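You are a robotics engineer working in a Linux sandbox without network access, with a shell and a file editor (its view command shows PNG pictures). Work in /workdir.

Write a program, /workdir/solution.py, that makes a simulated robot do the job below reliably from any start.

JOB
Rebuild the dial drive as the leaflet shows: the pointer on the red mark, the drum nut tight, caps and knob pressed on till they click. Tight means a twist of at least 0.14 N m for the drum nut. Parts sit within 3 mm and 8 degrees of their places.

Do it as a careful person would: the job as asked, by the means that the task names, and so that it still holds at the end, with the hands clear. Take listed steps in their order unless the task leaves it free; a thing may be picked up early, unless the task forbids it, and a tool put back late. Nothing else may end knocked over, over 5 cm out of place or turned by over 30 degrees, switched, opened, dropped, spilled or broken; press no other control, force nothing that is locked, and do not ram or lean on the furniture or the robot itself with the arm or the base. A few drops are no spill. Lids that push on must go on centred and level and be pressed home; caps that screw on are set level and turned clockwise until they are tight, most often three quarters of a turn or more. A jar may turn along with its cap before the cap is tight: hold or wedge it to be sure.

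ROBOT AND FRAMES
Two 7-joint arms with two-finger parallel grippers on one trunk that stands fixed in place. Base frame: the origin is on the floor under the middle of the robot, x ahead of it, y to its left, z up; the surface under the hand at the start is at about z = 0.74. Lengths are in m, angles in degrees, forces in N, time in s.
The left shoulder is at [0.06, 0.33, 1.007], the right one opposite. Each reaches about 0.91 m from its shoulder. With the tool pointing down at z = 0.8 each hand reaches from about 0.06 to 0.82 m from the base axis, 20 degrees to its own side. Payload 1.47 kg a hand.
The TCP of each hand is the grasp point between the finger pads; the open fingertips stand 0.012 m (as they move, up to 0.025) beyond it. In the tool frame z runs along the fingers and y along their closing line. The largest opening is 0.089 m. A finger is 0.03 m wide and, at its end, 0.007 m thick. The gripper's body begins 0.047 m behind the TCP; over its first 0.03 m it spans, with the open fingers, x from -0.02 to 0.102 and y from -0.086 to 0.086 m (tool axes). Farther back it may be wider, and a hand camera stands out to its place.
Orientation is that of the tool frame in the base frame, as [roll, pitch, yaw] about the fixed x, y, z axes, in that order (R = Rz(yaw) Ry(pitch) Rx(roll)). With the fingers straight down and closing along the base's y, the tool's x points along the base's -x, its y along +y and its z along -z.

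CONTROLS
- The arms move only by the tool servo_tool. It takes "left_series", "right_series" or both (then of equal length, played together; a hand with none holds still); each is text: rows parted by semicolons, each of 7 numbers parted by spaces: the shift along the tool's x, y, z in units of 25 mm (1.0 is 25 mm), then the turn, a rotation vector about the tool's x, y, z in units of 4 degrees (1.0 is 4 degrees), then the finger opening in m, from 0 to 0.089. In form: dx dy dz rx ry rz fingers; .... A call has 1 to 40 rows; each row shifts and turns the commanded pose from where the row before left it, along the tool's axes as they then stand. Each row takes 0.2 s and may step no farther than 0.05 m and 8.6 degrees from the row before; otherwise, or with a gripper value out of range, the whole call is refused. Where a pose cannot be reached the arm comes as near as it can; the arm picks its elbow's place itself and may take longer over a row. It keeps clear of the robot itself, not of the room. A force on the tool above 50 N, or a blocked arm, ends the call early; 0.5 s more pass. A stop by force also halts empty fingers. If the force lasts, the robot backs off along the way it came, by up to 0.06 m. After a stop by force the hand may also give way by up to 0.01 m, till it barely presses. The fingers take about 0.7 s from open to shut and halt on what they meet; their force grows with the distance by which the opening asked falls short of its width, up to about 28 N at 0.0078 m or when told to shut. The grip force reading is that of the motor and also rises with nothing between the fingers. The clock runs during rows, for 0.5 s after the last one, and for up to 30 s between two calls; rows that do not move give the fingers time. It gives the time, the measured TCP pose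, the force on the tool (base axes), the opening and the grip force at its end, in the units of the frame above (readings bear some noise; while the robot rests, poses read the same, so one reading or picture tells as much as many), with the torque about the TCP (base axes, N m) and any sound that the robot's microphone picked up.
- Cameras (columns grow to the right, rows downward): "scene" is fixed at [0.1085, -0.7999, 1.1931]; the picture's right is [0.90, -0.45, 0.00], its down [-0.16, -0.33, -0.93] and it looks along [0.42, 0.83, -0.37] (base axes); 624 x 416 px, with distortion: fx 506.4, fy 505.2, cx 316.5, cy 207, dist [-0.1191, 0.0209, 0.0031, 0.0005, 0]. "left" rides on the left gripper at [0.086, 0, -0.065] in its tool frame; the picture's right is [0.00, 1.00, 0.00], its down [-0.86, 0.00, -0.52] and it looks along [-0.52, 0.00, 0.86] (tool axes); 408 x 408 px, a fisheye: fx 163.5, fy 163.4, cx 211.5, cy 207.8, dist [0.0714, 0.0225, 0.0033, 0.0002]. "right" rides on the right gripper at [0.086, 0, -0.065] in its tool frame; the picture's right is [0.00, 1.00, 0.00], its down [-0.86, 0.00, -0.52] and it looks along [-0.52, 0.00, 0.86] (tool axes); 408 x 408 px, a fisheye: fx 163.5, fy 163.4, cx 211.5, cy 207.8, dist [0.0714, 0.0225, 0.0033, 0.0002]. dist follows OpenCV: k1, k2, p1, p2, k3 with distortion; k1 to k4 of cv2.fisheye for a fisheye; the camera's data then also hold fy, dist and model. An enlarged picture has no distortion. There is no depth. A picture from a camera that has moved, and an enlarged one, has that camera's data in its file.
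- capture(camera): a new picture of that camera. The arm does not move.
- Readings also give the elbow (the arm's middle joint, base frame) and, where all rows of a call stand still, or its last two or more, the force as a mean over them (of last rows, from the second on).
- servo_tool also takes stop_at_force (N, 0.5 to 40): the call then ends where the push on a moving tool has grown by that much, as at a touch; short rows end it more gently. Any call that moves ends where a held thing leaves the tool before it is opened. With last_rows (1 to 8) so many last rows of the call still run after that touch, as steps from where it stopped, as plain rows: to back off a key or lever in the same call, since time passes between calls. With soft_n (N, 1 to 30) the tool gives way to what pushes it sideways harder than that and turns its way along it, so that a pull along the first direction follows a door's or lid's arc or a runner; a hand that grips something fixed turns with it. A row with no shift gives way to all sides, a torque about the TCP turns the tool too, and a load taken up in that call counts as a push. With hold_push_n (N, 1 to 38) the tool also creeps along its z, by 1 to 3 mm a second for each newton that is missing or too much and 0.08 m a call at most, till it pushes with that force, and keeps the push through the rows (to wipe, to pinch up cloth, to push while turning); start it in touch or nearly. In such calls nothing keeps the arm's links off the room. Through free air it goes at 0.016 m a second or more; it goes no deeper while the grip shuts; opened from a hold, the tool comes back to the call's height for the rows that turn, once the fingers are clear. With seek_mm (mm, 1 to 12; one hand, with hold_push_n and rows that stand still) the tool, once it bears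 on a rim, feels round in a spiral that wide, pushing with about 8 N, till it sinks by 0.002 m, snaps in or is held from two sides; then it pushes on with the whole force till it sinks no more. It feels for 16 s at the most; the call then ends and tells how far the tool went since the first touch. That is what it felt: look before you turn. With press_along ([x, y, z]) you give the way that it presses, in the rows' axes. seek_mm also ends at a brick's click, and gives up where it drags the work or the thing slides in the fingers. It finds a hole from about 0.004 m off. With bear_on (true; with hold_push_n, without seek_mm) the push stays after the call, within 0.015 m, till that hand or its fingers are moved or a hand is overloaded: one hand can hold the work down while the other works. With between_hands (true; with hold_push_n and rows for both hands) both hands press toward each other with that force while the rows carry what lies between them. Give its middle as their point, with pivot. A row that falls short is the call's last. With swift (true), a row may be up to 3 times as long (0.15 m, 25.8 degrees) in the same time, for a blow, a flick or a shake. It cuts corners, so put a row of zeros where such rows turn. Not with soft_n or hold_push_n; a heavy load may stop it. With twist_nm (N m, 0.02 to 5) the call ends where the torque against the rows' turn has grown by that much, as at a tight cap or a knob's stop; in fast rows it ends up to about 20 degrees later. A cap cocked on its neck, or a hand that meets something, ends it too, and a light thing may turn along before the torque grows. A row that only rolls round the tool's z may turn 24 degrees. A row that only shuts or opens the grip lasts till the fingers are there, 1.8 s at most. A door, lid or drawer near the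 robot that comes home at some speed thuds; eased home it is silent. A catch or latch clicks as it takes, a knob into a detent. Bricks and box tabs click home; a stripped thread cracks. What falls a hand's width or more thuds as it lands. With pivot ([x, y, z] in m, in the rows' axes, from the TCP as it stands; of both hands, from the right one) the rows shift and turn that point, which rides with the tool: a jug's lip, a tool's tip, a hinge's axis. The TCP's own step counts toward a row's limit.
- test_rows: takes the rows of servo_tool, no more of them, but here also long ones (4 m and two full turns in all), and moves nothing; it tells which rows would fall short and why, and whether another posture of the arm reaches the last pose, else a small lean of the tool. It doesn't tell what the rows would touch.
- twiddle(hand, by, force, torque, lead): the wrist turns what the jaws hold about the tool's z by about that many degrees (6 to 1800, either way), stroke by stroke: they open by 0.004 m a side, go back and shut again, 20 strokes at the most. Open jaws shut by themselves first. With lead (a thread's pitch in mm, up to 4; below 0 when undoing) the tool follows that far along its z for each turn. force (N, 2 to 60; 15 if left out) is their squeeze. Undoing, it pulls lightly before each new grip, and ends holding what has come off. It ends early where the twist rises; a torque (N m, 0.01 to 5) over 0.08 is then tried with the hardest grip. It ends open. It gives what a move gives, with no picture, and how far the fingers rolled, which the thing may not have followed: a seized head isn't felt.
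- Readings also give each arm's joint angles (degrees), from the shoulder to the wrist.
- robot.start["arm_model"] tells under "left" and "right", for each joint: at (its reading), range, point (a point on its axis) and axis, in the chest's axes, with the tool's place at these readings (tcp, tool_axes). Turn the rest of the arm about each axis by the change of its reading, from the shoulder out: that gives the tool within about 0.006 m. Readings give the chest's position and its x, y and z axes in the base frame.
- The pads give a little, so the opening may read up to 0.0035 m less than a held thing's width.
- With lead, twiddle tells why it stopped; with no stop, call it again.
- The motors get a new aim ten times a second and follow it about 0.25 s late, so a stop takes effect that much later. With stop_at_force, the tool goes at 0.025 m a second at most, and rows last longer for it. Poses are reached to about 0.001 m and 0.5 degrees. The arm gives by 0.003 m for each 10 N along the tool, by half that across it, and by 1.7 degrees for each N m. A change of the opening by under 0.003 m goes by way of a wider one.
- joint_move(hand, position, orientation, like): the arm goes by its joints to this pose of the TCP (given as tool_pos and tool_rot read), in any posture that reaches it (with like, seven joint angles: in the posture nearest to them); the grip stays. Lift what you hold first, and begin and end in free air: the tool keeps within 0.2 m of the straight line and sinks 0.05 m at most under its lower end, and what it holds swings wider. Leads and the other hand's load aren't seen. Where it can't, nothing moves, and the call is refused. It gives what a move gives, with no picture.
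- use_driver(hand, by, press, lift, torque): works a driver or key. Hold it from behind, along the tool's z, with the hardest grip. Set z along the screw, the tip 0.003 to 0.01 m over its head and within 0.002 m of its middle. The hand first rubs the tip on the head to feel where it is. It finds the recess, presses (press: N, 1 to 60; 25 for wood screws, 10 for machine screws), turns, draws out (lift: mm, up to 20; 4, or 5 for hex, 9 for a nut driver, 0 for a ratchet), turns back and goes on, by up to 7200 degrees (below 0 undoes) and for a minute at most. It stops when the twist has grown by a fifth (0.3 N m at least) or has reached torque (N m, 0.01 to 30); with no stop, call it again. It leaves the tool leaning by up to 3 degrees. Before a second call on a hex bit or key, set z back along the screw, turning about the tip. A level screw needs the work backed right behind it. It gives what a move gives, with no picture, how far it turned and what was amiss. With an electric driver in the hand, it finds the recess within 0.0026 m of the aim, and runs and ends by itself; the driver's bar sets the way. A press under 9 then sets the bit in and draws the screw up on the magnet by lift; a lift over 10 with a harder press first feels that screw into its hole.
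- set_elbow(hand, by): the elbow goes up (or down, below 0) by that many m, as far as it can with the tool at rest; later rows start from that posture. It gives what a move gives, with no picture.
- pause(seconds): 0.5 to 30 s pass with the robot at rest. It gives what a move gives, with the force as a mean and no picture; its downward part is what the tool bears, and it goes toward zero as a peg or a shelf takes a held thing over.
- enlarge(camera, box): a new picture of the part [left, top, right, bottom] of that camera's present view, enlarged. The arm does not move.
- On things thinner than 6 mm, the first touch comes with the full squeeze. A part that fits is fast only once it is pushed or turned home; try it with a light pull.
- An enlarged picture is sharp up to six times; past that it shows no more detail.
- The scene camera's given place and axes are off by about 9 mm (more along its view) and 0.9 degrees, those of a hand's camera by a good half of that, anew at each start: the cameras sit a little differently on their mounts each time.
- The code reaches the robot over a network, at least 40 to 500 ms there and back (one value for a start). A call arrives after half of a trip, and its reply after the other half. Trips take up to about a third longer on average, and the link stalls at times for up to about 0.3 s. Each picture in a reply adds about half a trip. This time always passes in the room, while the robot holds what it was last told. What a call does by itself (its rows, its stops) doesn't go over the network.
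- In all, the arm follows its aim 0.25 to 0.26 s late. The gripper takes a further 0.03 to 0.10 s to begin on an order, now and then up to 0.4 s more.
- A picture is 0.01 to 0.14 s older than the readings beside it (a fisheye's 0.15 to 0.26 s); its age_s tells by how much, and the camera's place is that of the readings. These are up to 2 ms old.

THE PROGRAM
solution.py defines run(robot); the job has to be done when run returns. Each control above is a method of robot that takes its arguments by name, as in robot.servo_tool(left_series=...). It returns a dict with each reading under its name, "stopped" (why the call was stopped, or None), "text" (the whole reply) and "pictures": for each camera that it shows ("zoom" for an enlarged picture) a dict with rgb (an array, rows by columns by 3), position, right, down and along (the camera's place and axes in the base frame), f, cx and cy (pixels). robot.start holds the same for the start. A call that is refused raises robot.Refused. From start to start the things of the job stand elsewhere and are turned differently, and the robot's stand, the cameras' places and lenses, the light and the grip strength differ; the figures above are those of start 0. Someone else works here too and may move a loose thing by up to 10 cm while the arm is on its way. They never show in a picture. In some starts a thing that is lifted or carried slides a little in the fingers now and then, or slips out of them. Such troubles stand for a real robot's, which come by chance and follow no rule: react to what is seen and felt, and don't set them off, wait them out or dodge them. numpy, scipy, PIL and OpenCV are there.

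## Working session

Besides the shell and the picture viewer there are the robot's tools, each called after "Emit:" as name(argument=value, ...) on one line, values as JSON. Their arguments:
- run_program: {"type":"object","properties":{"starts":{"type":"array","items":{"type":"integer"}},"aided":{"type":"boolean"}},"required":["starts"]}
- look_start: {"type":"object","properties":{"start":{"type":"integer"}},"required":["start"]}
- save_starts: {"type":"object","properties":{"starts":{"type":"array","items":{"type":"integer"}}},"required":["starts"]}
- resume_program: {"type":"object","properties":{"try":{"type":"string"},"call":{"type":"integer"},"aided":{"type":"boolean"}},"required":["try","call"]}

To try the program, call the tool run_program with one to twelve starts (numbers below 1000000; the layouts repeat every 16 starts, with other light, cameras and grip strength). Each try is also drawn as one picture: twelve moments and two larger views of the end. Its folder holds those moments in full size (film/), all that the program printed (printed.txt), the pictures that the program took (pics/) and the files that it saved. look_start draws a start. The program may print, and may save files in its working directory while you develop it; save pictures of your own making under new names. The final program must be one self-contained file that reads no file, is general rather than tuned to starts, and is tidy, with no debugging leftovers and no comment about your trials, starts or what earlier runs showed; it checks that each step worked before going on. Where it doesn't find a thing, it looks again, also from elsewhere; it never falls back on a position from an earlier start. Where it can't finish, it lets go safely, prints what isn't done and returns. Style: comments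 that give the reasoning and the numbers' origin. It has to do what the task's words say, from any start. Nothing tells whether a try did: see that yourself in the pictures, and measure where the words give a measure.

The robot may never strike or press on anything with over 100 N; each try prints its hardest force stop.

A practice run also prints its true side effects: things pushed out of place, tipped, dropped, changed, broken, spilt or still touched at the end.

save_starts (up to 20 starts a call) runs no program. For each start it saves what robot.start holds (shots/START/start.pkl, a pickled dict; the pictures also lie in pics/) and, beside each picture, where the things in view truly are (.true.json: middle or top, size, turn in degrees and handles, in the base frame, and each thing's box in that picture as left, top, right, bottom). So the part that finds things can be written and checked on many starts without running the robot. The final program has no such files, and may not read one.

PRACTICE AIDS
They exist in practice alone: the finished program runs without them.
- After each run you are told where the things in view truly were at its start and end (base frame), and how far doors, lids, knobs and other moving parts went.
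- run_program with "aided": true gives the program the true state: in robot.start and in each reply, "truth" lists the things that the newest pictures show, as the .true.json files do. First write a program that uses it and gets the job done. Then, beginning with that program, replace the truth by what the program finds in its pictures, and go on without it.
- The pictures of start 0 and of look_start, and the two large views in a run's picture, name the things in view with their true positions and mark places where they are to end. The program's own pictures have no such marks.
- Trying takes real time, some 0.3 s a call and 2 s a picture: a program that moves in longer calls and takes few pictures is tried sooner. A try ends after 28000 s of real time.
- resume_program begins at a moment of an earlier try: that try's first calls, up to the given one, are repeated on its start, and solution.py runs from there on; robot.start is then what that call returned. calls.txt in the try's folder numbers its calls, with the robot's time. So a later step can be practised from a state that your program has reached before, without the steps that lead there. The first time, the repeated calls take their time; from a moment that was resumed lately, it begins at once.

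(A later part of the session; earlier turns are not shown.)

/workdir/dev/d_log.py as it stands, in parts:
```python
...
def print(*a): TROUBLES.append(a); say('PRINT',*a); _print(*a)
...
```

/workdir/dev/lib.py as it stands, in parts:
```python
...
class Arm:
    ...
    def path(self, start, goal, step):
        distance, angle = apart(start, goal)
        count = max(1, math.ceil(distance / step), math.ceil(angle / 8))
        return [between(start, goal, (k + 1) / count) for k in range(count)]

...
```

View /workdir/runs/037_start127/film.png

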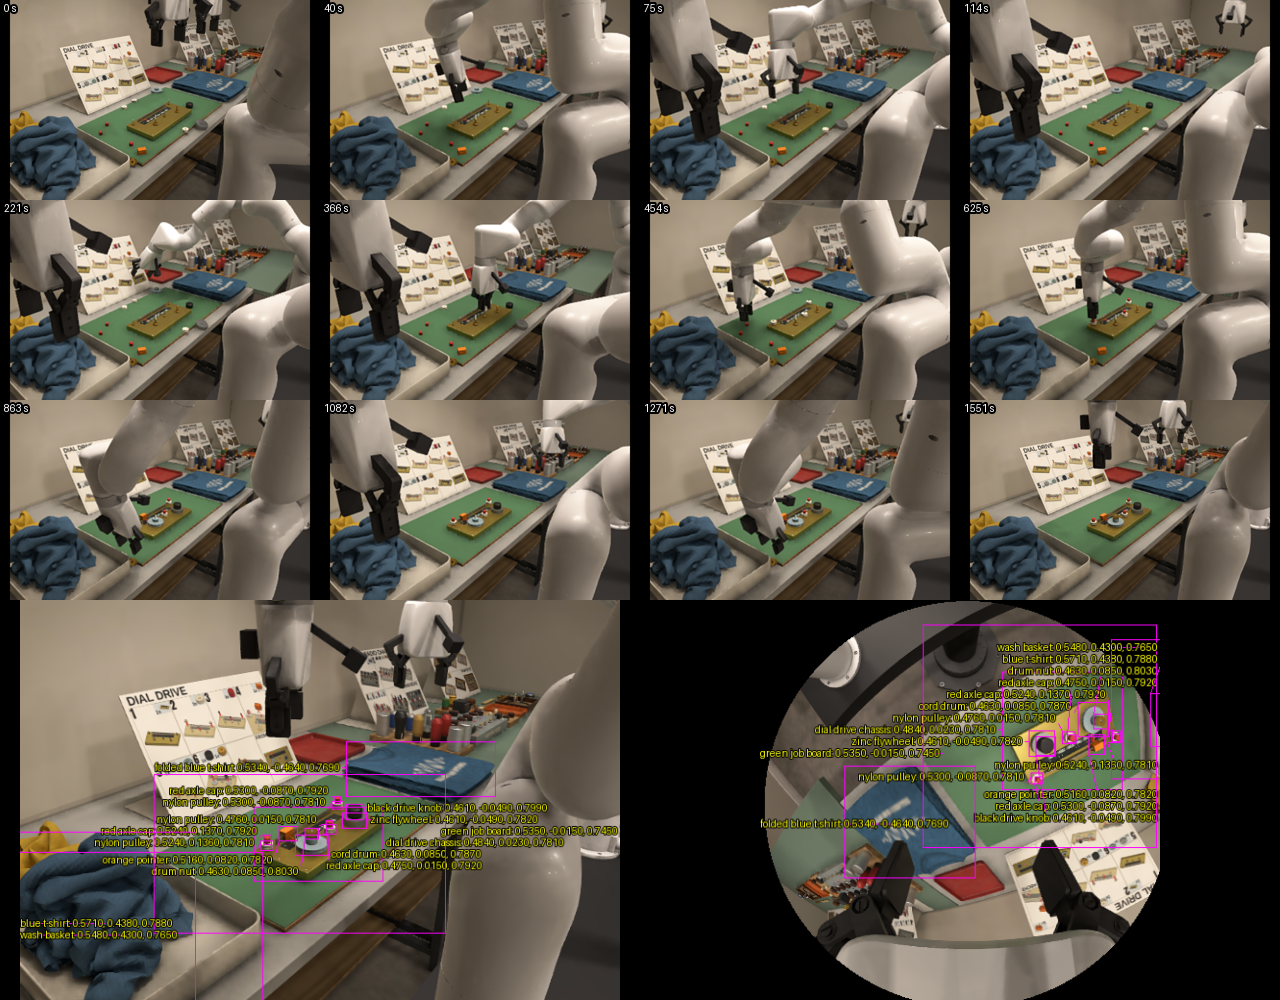

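```bash
cd /workdir && python3 - <<'EOF'
import glob, os, re
from PIL import Image, ImageDraw
# end views: the left large end view of each film, cropped, and the program's last close picture
runs = sorted(glob.glob('runs/036_start*')) + sorted(glob.glob('runs/037_start*'))
W=400
im = Image.new('RGB',(4*W,3*W))
for k,r in enumerate(runs):
    pics = sorted(glob.glob(r+'/pics/*_zoom.png'), key=lambda p:int(os.path.basename(p).split('_')[0]))
    p = Image.open(pics[-1]).convert('RGB').resize((W,W))
    ImageDraw.Draw(p).text((5,5), r[-3:], fill=(255,0,255))
    im.paste(p,((k%4)*W,(k//4)*W))
im.save('/tmp/ends.png')
pics = sorted(glob.glob('runs/037_start127/pics/*_zoom.png'), key=lambda p:int(os.path.basename(p).split('_')[0]))
print([os.path.basename(p)[:3] for p in pics[-90:]])
EOF
awk '$2>850 && $2<1400' runs/037_start127/calls.txt | awk '{printf "%s:%s:%s ", $1,$2,substr($4,1,3)}' | fold -w 200 | head -40
```

```text
['371', '375', '388', '389', '403', '404', '409', '419', '420', '433', '434', '437', '452', '453', '466', '467', '473', '482', '485', '486', '489', '492', '495', '498', '502', '505', '508', '511', '515', '518', '521', '524', '527', '530', '536', '539', '542', '551', '554', '555', '559', '562', '565', '568', '571', '574', '580', '583', '587', '591', '594', '597', '600', '603', '608', '611', '615', '624', '627', '628', '631', '634', '637', '640', '643', '646', '649', '652', '657', '660', '663', '666', '669', '672', '677', '680', '684', '695', '696', '709', '710', '723', '724', '731', '732', '745', '746', '751', '754', '755']
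423:857.0:ser 424:858.4:pau 425:862.6:ser 426:864.1:pau 427:864.4:enl 428:867.9:ser 429:869.9:ser 430:871.1:ser 431:872.4:ser 432:873.9:ser 433:875.5:ser 434:879.4:ser 435:880.9:pau 436:881.2:enl 437:
883.3:ser 438:884.7:pau 439:885.0:enl 440:885.6:enl 441:887.8:ser 442:889.2:pau 443:889.6:enl 444:893.4:ser 445:894.9:pau 446:895.2:enl 447:898.5:ser 448:900.0:pau 449:900.3:enl 450:903.6:ser 451:905.
0:pau 452:905.4:enl 453:907.6:ser 454:909.1:pau 455:909.4:enl 456:911.8:ser 457:913.3:pau 458:913.6:enl 459:915.9:ser 460:917.3:pau 461:917.7:enl 462:920.7:ser 463:922.1:pau 464:922.5:enl 465:926.9:se
r 466:930.2:ser 467:931.6:pau 468:932.0:enl 469:935.3:ser 470:936.8:pau 471:937.1:enl 472:939.6:ser 473:941.1:pau 474:941.5:enl 475:944.0:ser 476:945.4:pau 477:945.8:enl 478:948.3:ser 479:949.7:pau 48
0:950.1:enl 481:953.2:ser 482:954.6:pau 483:955.0:enl 484:974.8:ser 485:976.2:pau 486:980.4:ser 487:981.9:pau 488:982.2:enl 489:988.0:ser 490:989.4:pau 491:989.8:enl 492:999.2:ser 493:1000.7:pau 494:1
001.0:enl 495:1004.9:ser 496:1009.3:ser 497:1010.5:ser 498:1013.0:ser 499:1014.5:ser 500:1016.1:ser 501:1020.3:ser 502:1021.8:pau 503:1022.1:enl 504:1024.4:ser 505:1025.8:pau 506:1026.2:enl 507:1026.7
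:enl 508:1028.9:ser 509:1030.3:pau 510:1030.7:enl 511:1034.5:ser 512:1036.0:pau 513:1036.3:enl 514:1039.6:ser 515:1041.1:pau 516:1041.5:enl 517:1044.7:ser 518:1046.1:pau 519:1046.5:enl 520:1048.9:ser 
521:1050.4:pau 522:1050.7:enl 523:1053.3:ser 524:1054.8:pau 525:1055.1:enl 526:1056.9:ser 527:1059.7:ser 528:1062.7:joi 529:1065.2:ser 530:1066.6:pau 531:1067.0:enl 532:1070.4:ser 533:1071.9:pau 534:1
072.2:enl 535:1076.3:ser 536:1079.5:ser 537:1080.9:pau 538:1081.3:enl 539:1084.7:ser 540:1086.2:pau 541:1086.5:enl 542:1088.7:ser 543:1090.2:pau 544:1090.5:enl 545:1093.1:ser 546:1094.6:pau 547:1094.9
:enl 548:1097.2:ser 549:1098.6:pau 550:1099.0:enl 551:1102.5:ser 552:1104.0:pau 553:1104.4:enl 554:1121.1:ser 555:1122.5:pau 556:1126.7:ser 557:1128.1:pau 558:1128.5:enl 559:1133.5:ser 560:1135.1:pau 
561:1135.4:enl 562:1143.4:ser 563:1144.8:pau 564:1145.2:enl 565:1148.5:ser 566:1150.5:ser 567:1151.7:ser 568:1153.0:ser 569:1154.5:ser 570:1156.1:ser 571:1160.0:ser 572:1161.5:pau 573:1161.9:enl 574:1
163.8:ser 575:1165.3:pau 576:1165.7:enl 577:1166.2:enl 578:1168.4:ser 579:1169.8:pau 580:1170.2:enl 581:1174.0:ser 582:1175.5:pau 583:1175.9:enl 584:1178.8:ser 585:1180.2:pau 586:1180.6:enl 587:1183.6
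:ser 588:1185.1:pau 589:1185.4:enl 590:1187.8:ser 591:1189.3:pau 592:1189.6:enl 593:1192.1:ser 594:1193.6:pau 595:1193.9:enl 596:1196.1:ser 597:1197.6:pau 598:1197.9:enl 599:1200.8:ser 600:1202.2:pau 
601:1202.6:enl 602:1206.9:ser 603:1209.8:ser 604:1211.3:pau 605:1211.7:enl 606:1214.8:ser 607:1216.2:pau 608:1216.6:enl 609:1219.0:ser 610:1220.5:pau 611:1220.8:enl 612:1223.5:ser 613:1224.9:pau 614:1
225.2:enl 615:1227.5:ser 616:1228.9:pau 617:1229.3:enl 618:1232.1:ser 619:1233.5:pau 620:1233.9:enl 621:1248.6:ser 622:1250.0:pau 623:1254.2:ser 624:1255.6:pau 625:1256.0:enl 626:1261.1:ser 627:1262.5
:pau 628:1262.9:enl 629:1270.7:ser 630:1272.2:pau 631:1272.5:enl 632:1276.3:ser 633:1279.0:ser 634:1280.5:ser 635:1281.7:ser 636:1283.0:ser 637:1284.9:ser 638:1286.3:ser 639:1289.0:ser 640:1293.1:ser 
641:1294.6:pau 642:1294.9:enl 643:1295.5:enl 644:1298.2:ser 645:1299.6:ser 646:1300.9:ser 647:1302.1:ser 648:1303.4:ser 649:1304.6:ser 650:1305.9:ser 651:1307.3:pau 652:1309.7:ser 653:1311.1:ser 654:1
313.0:ser 655:1314.4:pau 656:1314.8:enl 657:1315.3:enl 658:1318.6:ser 659:1319.8:ser 660:1321.5:ser 661:1322.8:ser 662:1324.0:ser 663:1325.3:ser 664:1326.6:ser 665:1327.8:ser 666:1395.5:twi 667:1396.9
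:ser 668:1398.4:pau 669:1398.7:enl 670:1399.3:enl 
```

View /tmp/ends.png

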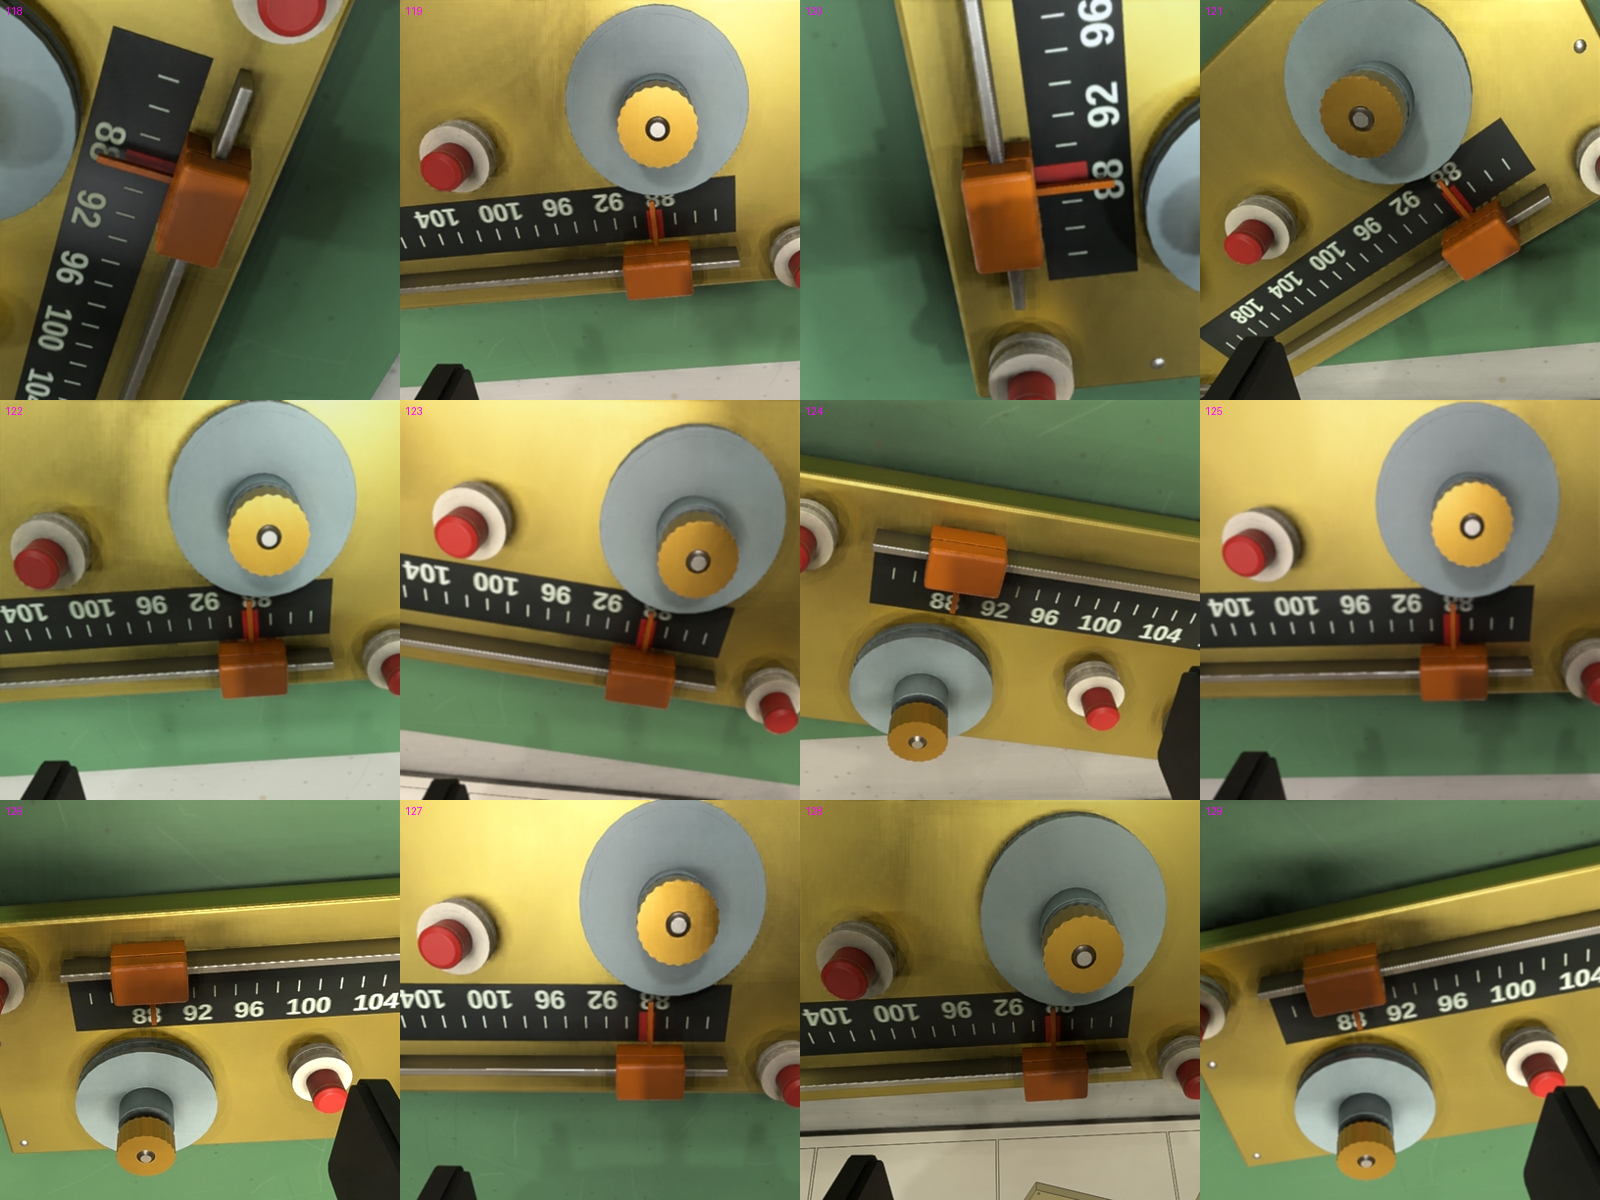

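```bash
cd /workdir && python3 - <<'EOF'
import glob, os
from PIL import Image, ImageDraw
r='runs/037_start127'
calls=[l.split() for l in open(r+'/calls.txt')]
enl=[int(c[0]) for c in calls if c[3]=='enlarge']
pics = sorted(glob.glob(r+'/pics/*_zoom.png'), key=lambda p:int(os.path.basename(p).split('_')[0]))
print(len(enl),len(pics))
want=[427,488,491,494,558,561,564,631]
W=400
im = Image.new('RGB',(4*W,2*W))
off=len(enl)-len(pics)
for k,c in enumerate(want):
    p=Image.open(pics[enl.index(c)-off]).convert('RGB').resize((W,W))
    ImageDraw.Draw(p).text((5,5), str(c), fill=(255,0,255))
    im.paste(p,((k%4)*W,(k//4)*W))
im.save('/tmp/nut127.png')
EOF
```

```text
159 159
```

View /tmp/nut127.png

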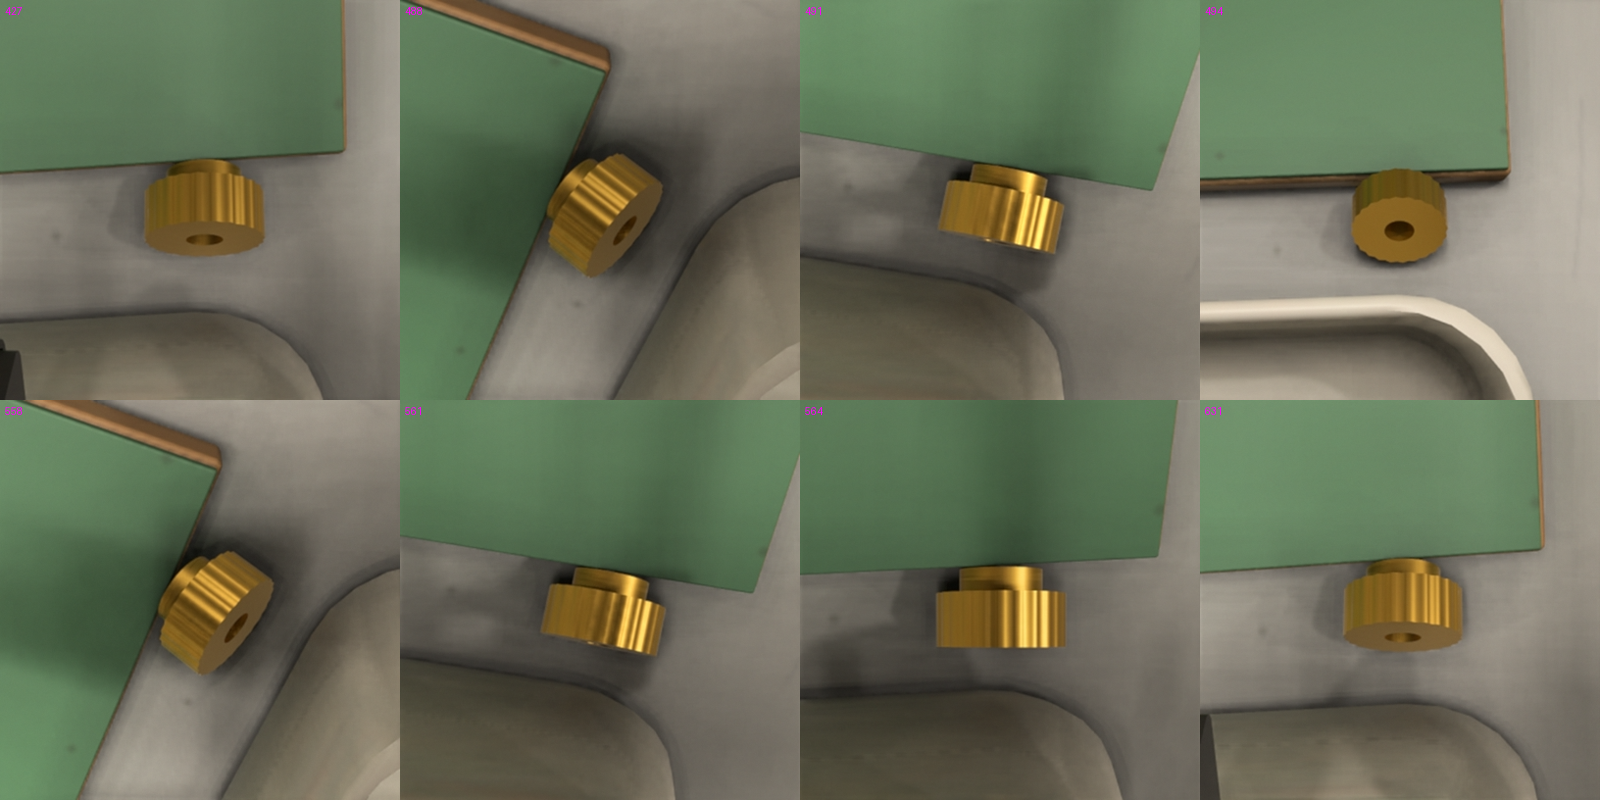

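Emit:
run_program(starts=[130,131,132,133,143,159], aided=false)

```text
start 130: the program ran to its end; ended at 1030 s after 480 calls; force stops 0; side effects: none; picture: runs/038_start130/film.png
truly, at the start (base frame, m): dial drive chassis middle [0.521, 0.035, 0.781], turned -90.0 degrees; nylon pulley middle [0.447, 0.269, 0.755], turned 65.0 degrees; nylon pulley middle [0.635, 0.18, 0.755], turned -136.0 degrees; nylon pulley middle [0.419, 0.006, 0.755], turned -91.0 degrees; cord drum middle [0.59, -0.171, 0.761], turned -112.0 degrees; zinc flywheel middle [0.378, 0.116, 0.758], turned -1.0 degrees; orange pointer middle [0.302, -0.11, 0.757], turned -47.0 degrees; red axle cap middle [0.611, -0.047, 0.757], turned -107.0 degrees; red axle cap middle [0.288, 0.142, 0.746], turned -60.0 degrees; red axle cap middle [0.565, 0.264, 0.757], turned -108.0 degrees; drum nut middle [0.368, 0.053, 0.757], turned 38.0 degrees; black drive knob middle [0.496, -0.185, 0.761], turned -88.0 degrees; blue t-shirt middle [0.523, 0.488, 0.788]; wash basket middle [0.5, 0.48, 0.765], turned 180.0 degrees; green job board middle [0.485, 0.035, 0.745], turned -90.0 degrees; dial drive leaflet middle [0.829, 0.106, 0.873], turned -84.0 degrees
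truly, at the end (base frame, m): dial drive chassis middle [0.521, 0.035, 0.781], turned -90.0 degrees; nylon pulley middle [0.564, 0.147, 0.781], turned 71.0 degrees; nylon pulley middle [0.512, 0.027, 0.781], turned -153.0 degrees; nylon pulley middle [0.564, -0.077, 0.781], turned -151.0 degrees; cord drum middle [0.502, 0.097, 0.787], turned -91.0 degrees; zinc flywheel middle [0.496, -0.037, 0.782], turned -7.0 degrees; orange pointer middle [0.555, 0.091, 0.782], turned -90.0 degrees; red axle cap middle [0.564, -0.077, 0.792], turned -102.0 degrees; red axle cap middle [0.512, 0.027, 0.792], turned -51.0 degrees; red axle cap middle [0.564, 0.147, 0.792], turned -121.0 degrees; drum nut middle [0.502, 0.097, 0.803], turned 6.0 degrees; black drive knob middle [0.496, -0.037, 0.799], turned -79.0 degrees; green job board middle [0.485, 0.035, 0.745], turned -90.0 degrees; folded blue t-shirt middle [0.484, -0.414, 0.769], turned -89.0 degrees; folded blue t-shirt middle [0.501, -0.409, 0.749], turned -91.0 degrees; blue t-shirt middle [0.523, 0.488, 0.788]

start 131: the program ran to its end; ended at 1079 s after 501 calls; force stops 0; side effects: none; picture: runs/038_start131/film.png
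truly, at the start (base frame, m): dial drive chassis middle [0.678, -0.016, 0.781], turned 75.0 degrees; nylon pulley middle [0.556, -0.022, 0.755], turned 56.0 degrees; nylon pulley middle [0.624, 0.246, 0.755], turned -37.0 degrees; nylon pulley middle [0.435, 0.188, 0.755], turned -173.0 degrees; cord drum middle [0.722, -0.217, 0.761], turned 108.0 degrees; zinc flywheel middle [0.426, -0.202, 0.758], turned 9.0 degrees; orange pointer middle [0.494, -0.24, 0.759], turned 110.0 degrees; red axle cap middle [0.508, 0.228, 0.757], turned 168.0 degrees; red axle cap middle [0.441, 0.234, 0.757], turned 38.0 degrees; red axle cap middle [0.477, -0.171, 0.757], turned -114.0 degrees; drum nut middle [0.576, -0.221, 0.757], turned 18.0 degrees; black drive knob middle [0.409, -0.09, 0.756], turned 50.0 degrees; green job board middle [0.585, -0.015, 0.745], turned -90.0 degrees; blue t-shirt middle [0.622, 0.438, 0.788]; wash basket middle [0.6, 0.43, 0.765], turned -180.0 degrees; folded blue t-shirt middle [0.584, -0.464, 0.769], turned -89.0 degrees
truly, at the end (base frame, m): dial drive chassis middle [0.677, -0.017, 0.781], turned 75.0 degrees; nylon pulley middle [0.607, -0.114, 0.781], turned 0.0 degrees; nylon pulley middle [0.665, 0.102, 0.781], turned -42.0 degrees; nylon pulley middle [0.688, -0.012, 0.781], turned 180.0 degrees; cord drum middle [0.68, -0.082, 0.787], turned 121.0 degrees; zinc flywheel middle [0.72, 0.046, 0.782], turned -88.0 degrees; orange pointer middle [0.631, -0.062, 0.782], turned 75.0 degrees; red axle cap middle [0.688, -0.012, 0.792], turned 139.0 degrees; red axle cap middle [0.664, 0.102, 0.792], turned 24.0 degrees; red axle cap middle [0.607, -0.114, 0.792], turned -97.0 degrees; drum nut middle [0.68, -0.082, 0.803], turned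 7.0 degrees; black drive knob middle [0.72, 0.046, 0.799], turned -170.0 degrees; green job board middle [0.585, -0.015, 0.745], turned -90.0 degrees; blue t-shirt middle [0.622, 0.438, 0.788]; wash basket middle [0.6, 0.43, 0.765], turned -180.0 degrees; folded blue t-shirt middle [0.584, -0.464, 0.769], turned -89.0 degrees

start 132: the program ran to its end; ended at 1222 s after 567 calls; force stops 0; side effects: none; picture: runs/038_start132/film.png
truly, at the start (base frame, m): dial drive chassis middle [0.671, -0.115, 0.781], turned -90.0 degrees; nylon pulley middle [0.473, -0.091, 0.755], turned -62.0 degrees; nylon pulley middle [0.572, -0.168, 0.755], turned -6.0 degrees; nylon pulley middle [0.58, -0.059, 0.755], turned 106.0 degrees; cord drum middle [0.793, -0.178, 0.761], turned -166.0 degrees; zinc flywheel middle [0.676, -0.346, 0.758], turned -16.0 degrees; orange pointer middle [0.609, -0.292, 0.759], turned 23.0 degrees; red axle cap middle [0.512, 0.129, 0.757], turned 68.0 degrees; red axle cap middle [0.731, 0.096, 0.757], turned 31.0 degrees; red axle cap middle [0.667, 0.14, 0.757], turned -140.0 degrees; drum nut middle [0.439, 0.063, 0.746], turned -121.0 degrees; black drive knob middle [0.552, -0.354, 0.761], turned 32.0 degrees; green job board middle [0.635, -0.115, 0.745], turned -90.0 degrees
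truly, at the end (base frame, m): dial drive chassis middle [0.67, -0.115, 0.781], turned -90.0 degrees; nylon pulley middle [0.662, -0.123, 0.781], turned -68.0 degrees; nylon pulley middle [0.714, -0.227, 0.781], turned -39.0 degrees; nylon pulley middle [0.713, -0.003, 0.781], turned -31.0 degrees; cord drum middle [0.651, -0.054, 0.787], turned -65.0 degrees; zinc flywheel middle [0.645, -0.187, 0.782], turned -4.0 degrees; orange pointer middle [0.703, -0.059, 0.782], turned -90.0 degrees; red axle cap middle [0.661, -0.123, 0.792], turned 41.0 degrees; red axle cap middle [0.713, -0.227, 0.792], turned -5.0 degrees; red axle cap middle [0.713, -0.003, 0.792], turned -165.0 degrees; drum nut middle [0.651, -0.053, 0.803], turned -159.0 degrees; black drive knob middle [0.645, -0.187, 0.799], turned 48.0 degrees; green job board middle [0.635, -0.115, 0.745], turned -90.0 degrees; blue t-shirt middle [0.672, 0.338, 0.788]; wash basket middle [0.65, 0.33, 0.765], turned -180.0 degrees
drum: the right arm was halted (stopped in row 6 (right hand): the held thing left the tool; the commanded pose is now the measured one); looking again

start 133: the program ran to its end; ended at 1392 s after 691 calls; force stops 0; side effects: none; picture: runs/038_start133/film.png
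truly, at the start (base frame, m): dial drive chassis middle [0.582, -0.059, 0.781], turned -89.0 degrees; nylon pulley middle [0.495, -0.037, 0.755], turned -11.0 degrees; nylon pulley middle [0.466, -0.123, 0.755], turned 29.0 degrees; nylon pulley middle [0.674, -0.034, 0.755], turned 78.0 degrees; cord drum middle [0.641, -0.272, 0.761], turned -69.0 degrees; zinc flywheel middle [0.399, -0.07, 0.758], turned 177.0 degrees; orange pointer middle [0.367, -0.289, 0.753], turned -165.0 degrees; red axle cap middle [0.687, 0.073, 0.757], turned 13.0 degrees; red axle cap middle [0.477, -0.276, 0.757], turned 82.0 degrees; red axle cap middle [0.651, 0.206, 0.757], turned 79.0 degrees; drum nut middle [0.479, 0.165, 0.757], turned -71.0 degrees; black drive knob middle [0.374, -0.147, 0.757], turned 77.0 degrees; green job board middle [0.546, -0.059, 0.745], turned -89.0 degrees; folded blue t-shirt middle [0.534, -0.514, 0.769], turned -89.0 degrees; folded blue t-shirt middle [0.551, -0.509, 0.749], turned -91.0 degrees
truly, at the end (base frame, m): dial drive chassis middle [0.582, -0.059, 0.781], turned -89.0 degrees; nylon pulley middle [0.573, -0.067, 0.781], turned -26.0 degrees; nylon pulley middle [0.627, -0.17, 0.781], turned -7.0 degrees; nylon pulley middle [0.622, 0.054, 0.781], turned 32.0 degrees; cord drum middle [0.561, 0.002, 0.787], turned -46.0 degrees; zinc flywheel middle [0.558, -0.131, 0.782], turned 157.0 degrees; orange pointer middle [0.614, -0.003, 0.782], turned -89.0 degrees; red axle cap middle [0.573, -0.067, 0.792], turned -4.0 degrees; red axle cap middle [0.627, -0.17, 0.792], turned 89.0 degrees; red axle cap middle [0.622, 0.054, 0.792], turned 46.0 degrees; drum nut middle [0.561, 0.003, 0.803], turned -115.0 degrees; black drive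 knob middle [0.558, -0.131, 0.799], turned 29.0 degrees; green job board middle [0.546, -0.059, 0.745], turned -89.0 degrees; blue t-shirt middle [0.573, 0.388, 0.788]; wash basket middle [0.55, 0.38, 0.765], turned 180.0 degrees; folded blue t-shirt middle [0.534, -0.514, 0.769], turned -89.0 degrees
pulley: the pulley does not go on; looking again

start 143: the program ran to its end; ended at 2840 s after 1469 calls; force stops 0; side effects: none; picture: runs/038_start143/film.png
truly, at the start (base frame, m): dial drive chassis middle [0.485, 0.023, 0.781], turned -89.0 degrees; nylon pulley middle [0.373, 0.026, 0.755], turned 116.0 degrees; nylon pulley middle [0.679, 0.03, 0.755], turned 166.0 degrees; nylon pulley middle [0.695, -0.049, 0.755], turned -44.0 degrees; cord drum middle [0.694, -0.213, 0.761], turned 48.0 degrees; zinc flywheel middle [0.348, -0.049, 0.753], turned -65.0 degrees; orange pointer middle [0.415, 0.219, 0.759], turned 54.0 degrees; red axle cap middle [0.622, 0.178, 0.757], turned -49.0 degrees; red axle cap middle [0.591, 0.234, 0.757], turned 77.0 degrees; red axle cap middle [0.462, 0.215, 0.757], turned 98.0 degrees; drum nut middle [0.397, 0.273, 0.75], turned -12.0 degrees; black drive knob middle [0.467, -0.156, 0.761], turned -19.0 degrees; green job board middle [0.535, -0.015, 0.745], turned -90.0 degrees; blue t-shirt middle [0.573, 0.438, 0.788]; wash basket middle [0.55, 0.43, 0.765], turned 180.0 degrees; folded blue t-shirt middle [0.534, -0.464, 0.769], turned -89.0 degrees
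truly, at the end (base frame, m): dial drive chassis middle [0.485, 0.023, 0.781], turned -89.0 degrees; nylon pulley middle [0.476, 0.015, 0.781], turned 110.0 degrees; nylon pulley middle [0.525, 0.136, 0.781], turned -157.0 degrees; nylon pulley middle [0.53, -0.088, 0.781], turned -81.0 degrees; cord drum middle [0.465, 0.085, 0.787], turned 60.0 degrees; zinc flywheel middle [0.461, -0.049, 0.782], turned -62.0 degrees; orange pointer middle [0.517, 0.079, 0.782], turned -89.0 degrees; red axle cap middle [0.53, -0.088, 0.792], turned -71.0 degrees; red axle cap middle [0.526, 0.136, 0.792], turned 69.0 degrees; red axle cap middle [0.476, 0.015, 0.792], turned 72.0 degrees; drum nut middle [0.397, 0.273, 0.75], turned -12.0 degrees; black drive knob middle [0.462, -0.049, 0.799], turned -7.0 degrees; green job board middle [0.535, -0.015, 0.745], turned -90.0 degrees; blue t-shirt middle [0.573, 0.437, 0.788]; wash basket middle [0.549, 0.428, 0.765], turned -180.0 degrees; folded blue t-shirt middle [0.534, -0.464, 0.769], turned -89.0 degrees
drum: the right arm was halted (stopped in row 9 (right hand): the held thing left the tool; the commanded pose is now the measured one); looking again
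drum: the right arm was halted (stopped in row 11 (right hand): the held thing left the tool; the commanded pose is now the measured one); looking again
nut: a finger met something beside the nut; looking again
nut: a finger met something beside the nut; looking again
nut: a finger met something beside the nut; looking again
nut: a finger met something beside the nut; looking again
nut: a finger met something beside the nut; looking again
nut: no grip on the nut holds up at a closer look; looking again
nut: the nut is not where it was; looking again
nut: no grip on the nut holds up at a closer look; looking again
nut: no grip on the nut holds up at a closer look; looking again
nut: no grip on the nut holds up at a closer look; looking again
Stopped, as the nut could not be fitted.  Not fitted: nut

start 159: the program ran to its end; ended at 3229 s after 1511 calls; force stops 0; side effects: none; picture: runs/038_start159/film.png
truly, at the start (base frame, m): dial drive chassis middle [0.485, 0.023, 0.781], turned -89.0 degrees; nylon pulley middle [0.373, 0.026, 0.755], turned 116.0 degrees; nylon pulley middle [0.679, 0.03, 0.755], turned 166.0 degrees; nylon pulley middle [0.695, -0.049, 0.755], turned -44.0 degrees; cord drum middle [0.694, -0.213, 0.761], turned 48.0 degrees; zinc flywheel middle [0.348, -0.049, 0.753], turned -65.0 degrees; orange pointer middle [0.415, 0.22, 0.759], turned 54.0 degrees; red axle cap middle [0.622, 0.178, 0.757], turned -49.0 degrees; red axle cap middle [0.591, 0.234, 0.757], turned 77.0 degrees; red axle cap middle [0.462, 0.215, 0.757], turned 98.0 degrees; drum nut middle [0.397, 0.273, 0.75], turned -12.0 degrees; black drive knob middle [0.467, -0.156, 0.761], turned -19.0 degrees; green job board middle [0.535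, -0.015, 0.745], turned -90.0 degrees; blue t-shirt middle [0.572, 0.438, 0.788]; wash basket middle [0.55, 0.43, 0.765], turned -180.0 degrees; dial drive leaflet middle [0.861, -0.048, 0.873], turned -89.0 degrees
truly, at the end (base frame, m): dial drive chassis middle [0.485, 0.023, 0.781], turned -89.0 degrees; nylon pulley middle [0.476, 0.015, 0.781], turned 108.0 degrees; nylon pulley middle [0.525, 0.136, 0.781], turned -154.0 degrees; nylon pulley middle [0.53, -0.088, 0.781], turned -79.0 degrees; cord drum middle [0.464, 0.085, 0.787], turned 50.0 degrees; zinc flywheel middle [0.461, -0.05, 0.782], turned -52.0 degrees; orange pointer middle [0.517, 0.08, 0.782], turned -89.0 degrees; red axle cap middle [0.53, -0.088, 0.792], turned -75.0 degrees; red axle cap middle [0.526, 0.136, 0.792], turned 63.0 degrees; red axle cap middle [0.476, 0.015, 0.792], turned 79.0 degrees; drum nut middle [0.397, 0.273, 0.75], turned -12.0 degrees; black drive knob middle [0.461, -0.049, 0.799], turned -15.0 degrees; green job board middle [0.535, -0.015, 0.745], turned -90.0 degrees; blue t-shirt middle [0.573, 0.437, 0.788]; wash basket middle [0.551, 0.429, 0.765], turned -180.0 degrees; folded blue t-shirt middle [0.534, -0.464, 0.769], turned -89.0 degrees
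pointer: the pointer is not where it was; looking again
nut: a finger met something beside the nut; looking again
nut: a finger met something beside the nut; looking again
nut: a finger met something beside the nut; looking again
nut: no grip on the nut holds up at a closer look; looking again
nut: no grip on the nut holds up at a closer look; looking again
nut: no grip on the nut holds up at a closer look; looking again
nut: no grip on the nut holds up at a closer look; looking again
nut: no grip on the nut holds up at a closer look; looking again
nut: no grip on the nut holds up at a closer look; looking again
nut: no grip on the nut holds up at a closer look; looking again
Stopped, as the nut could not be fitted.  Not fitted: nut
```

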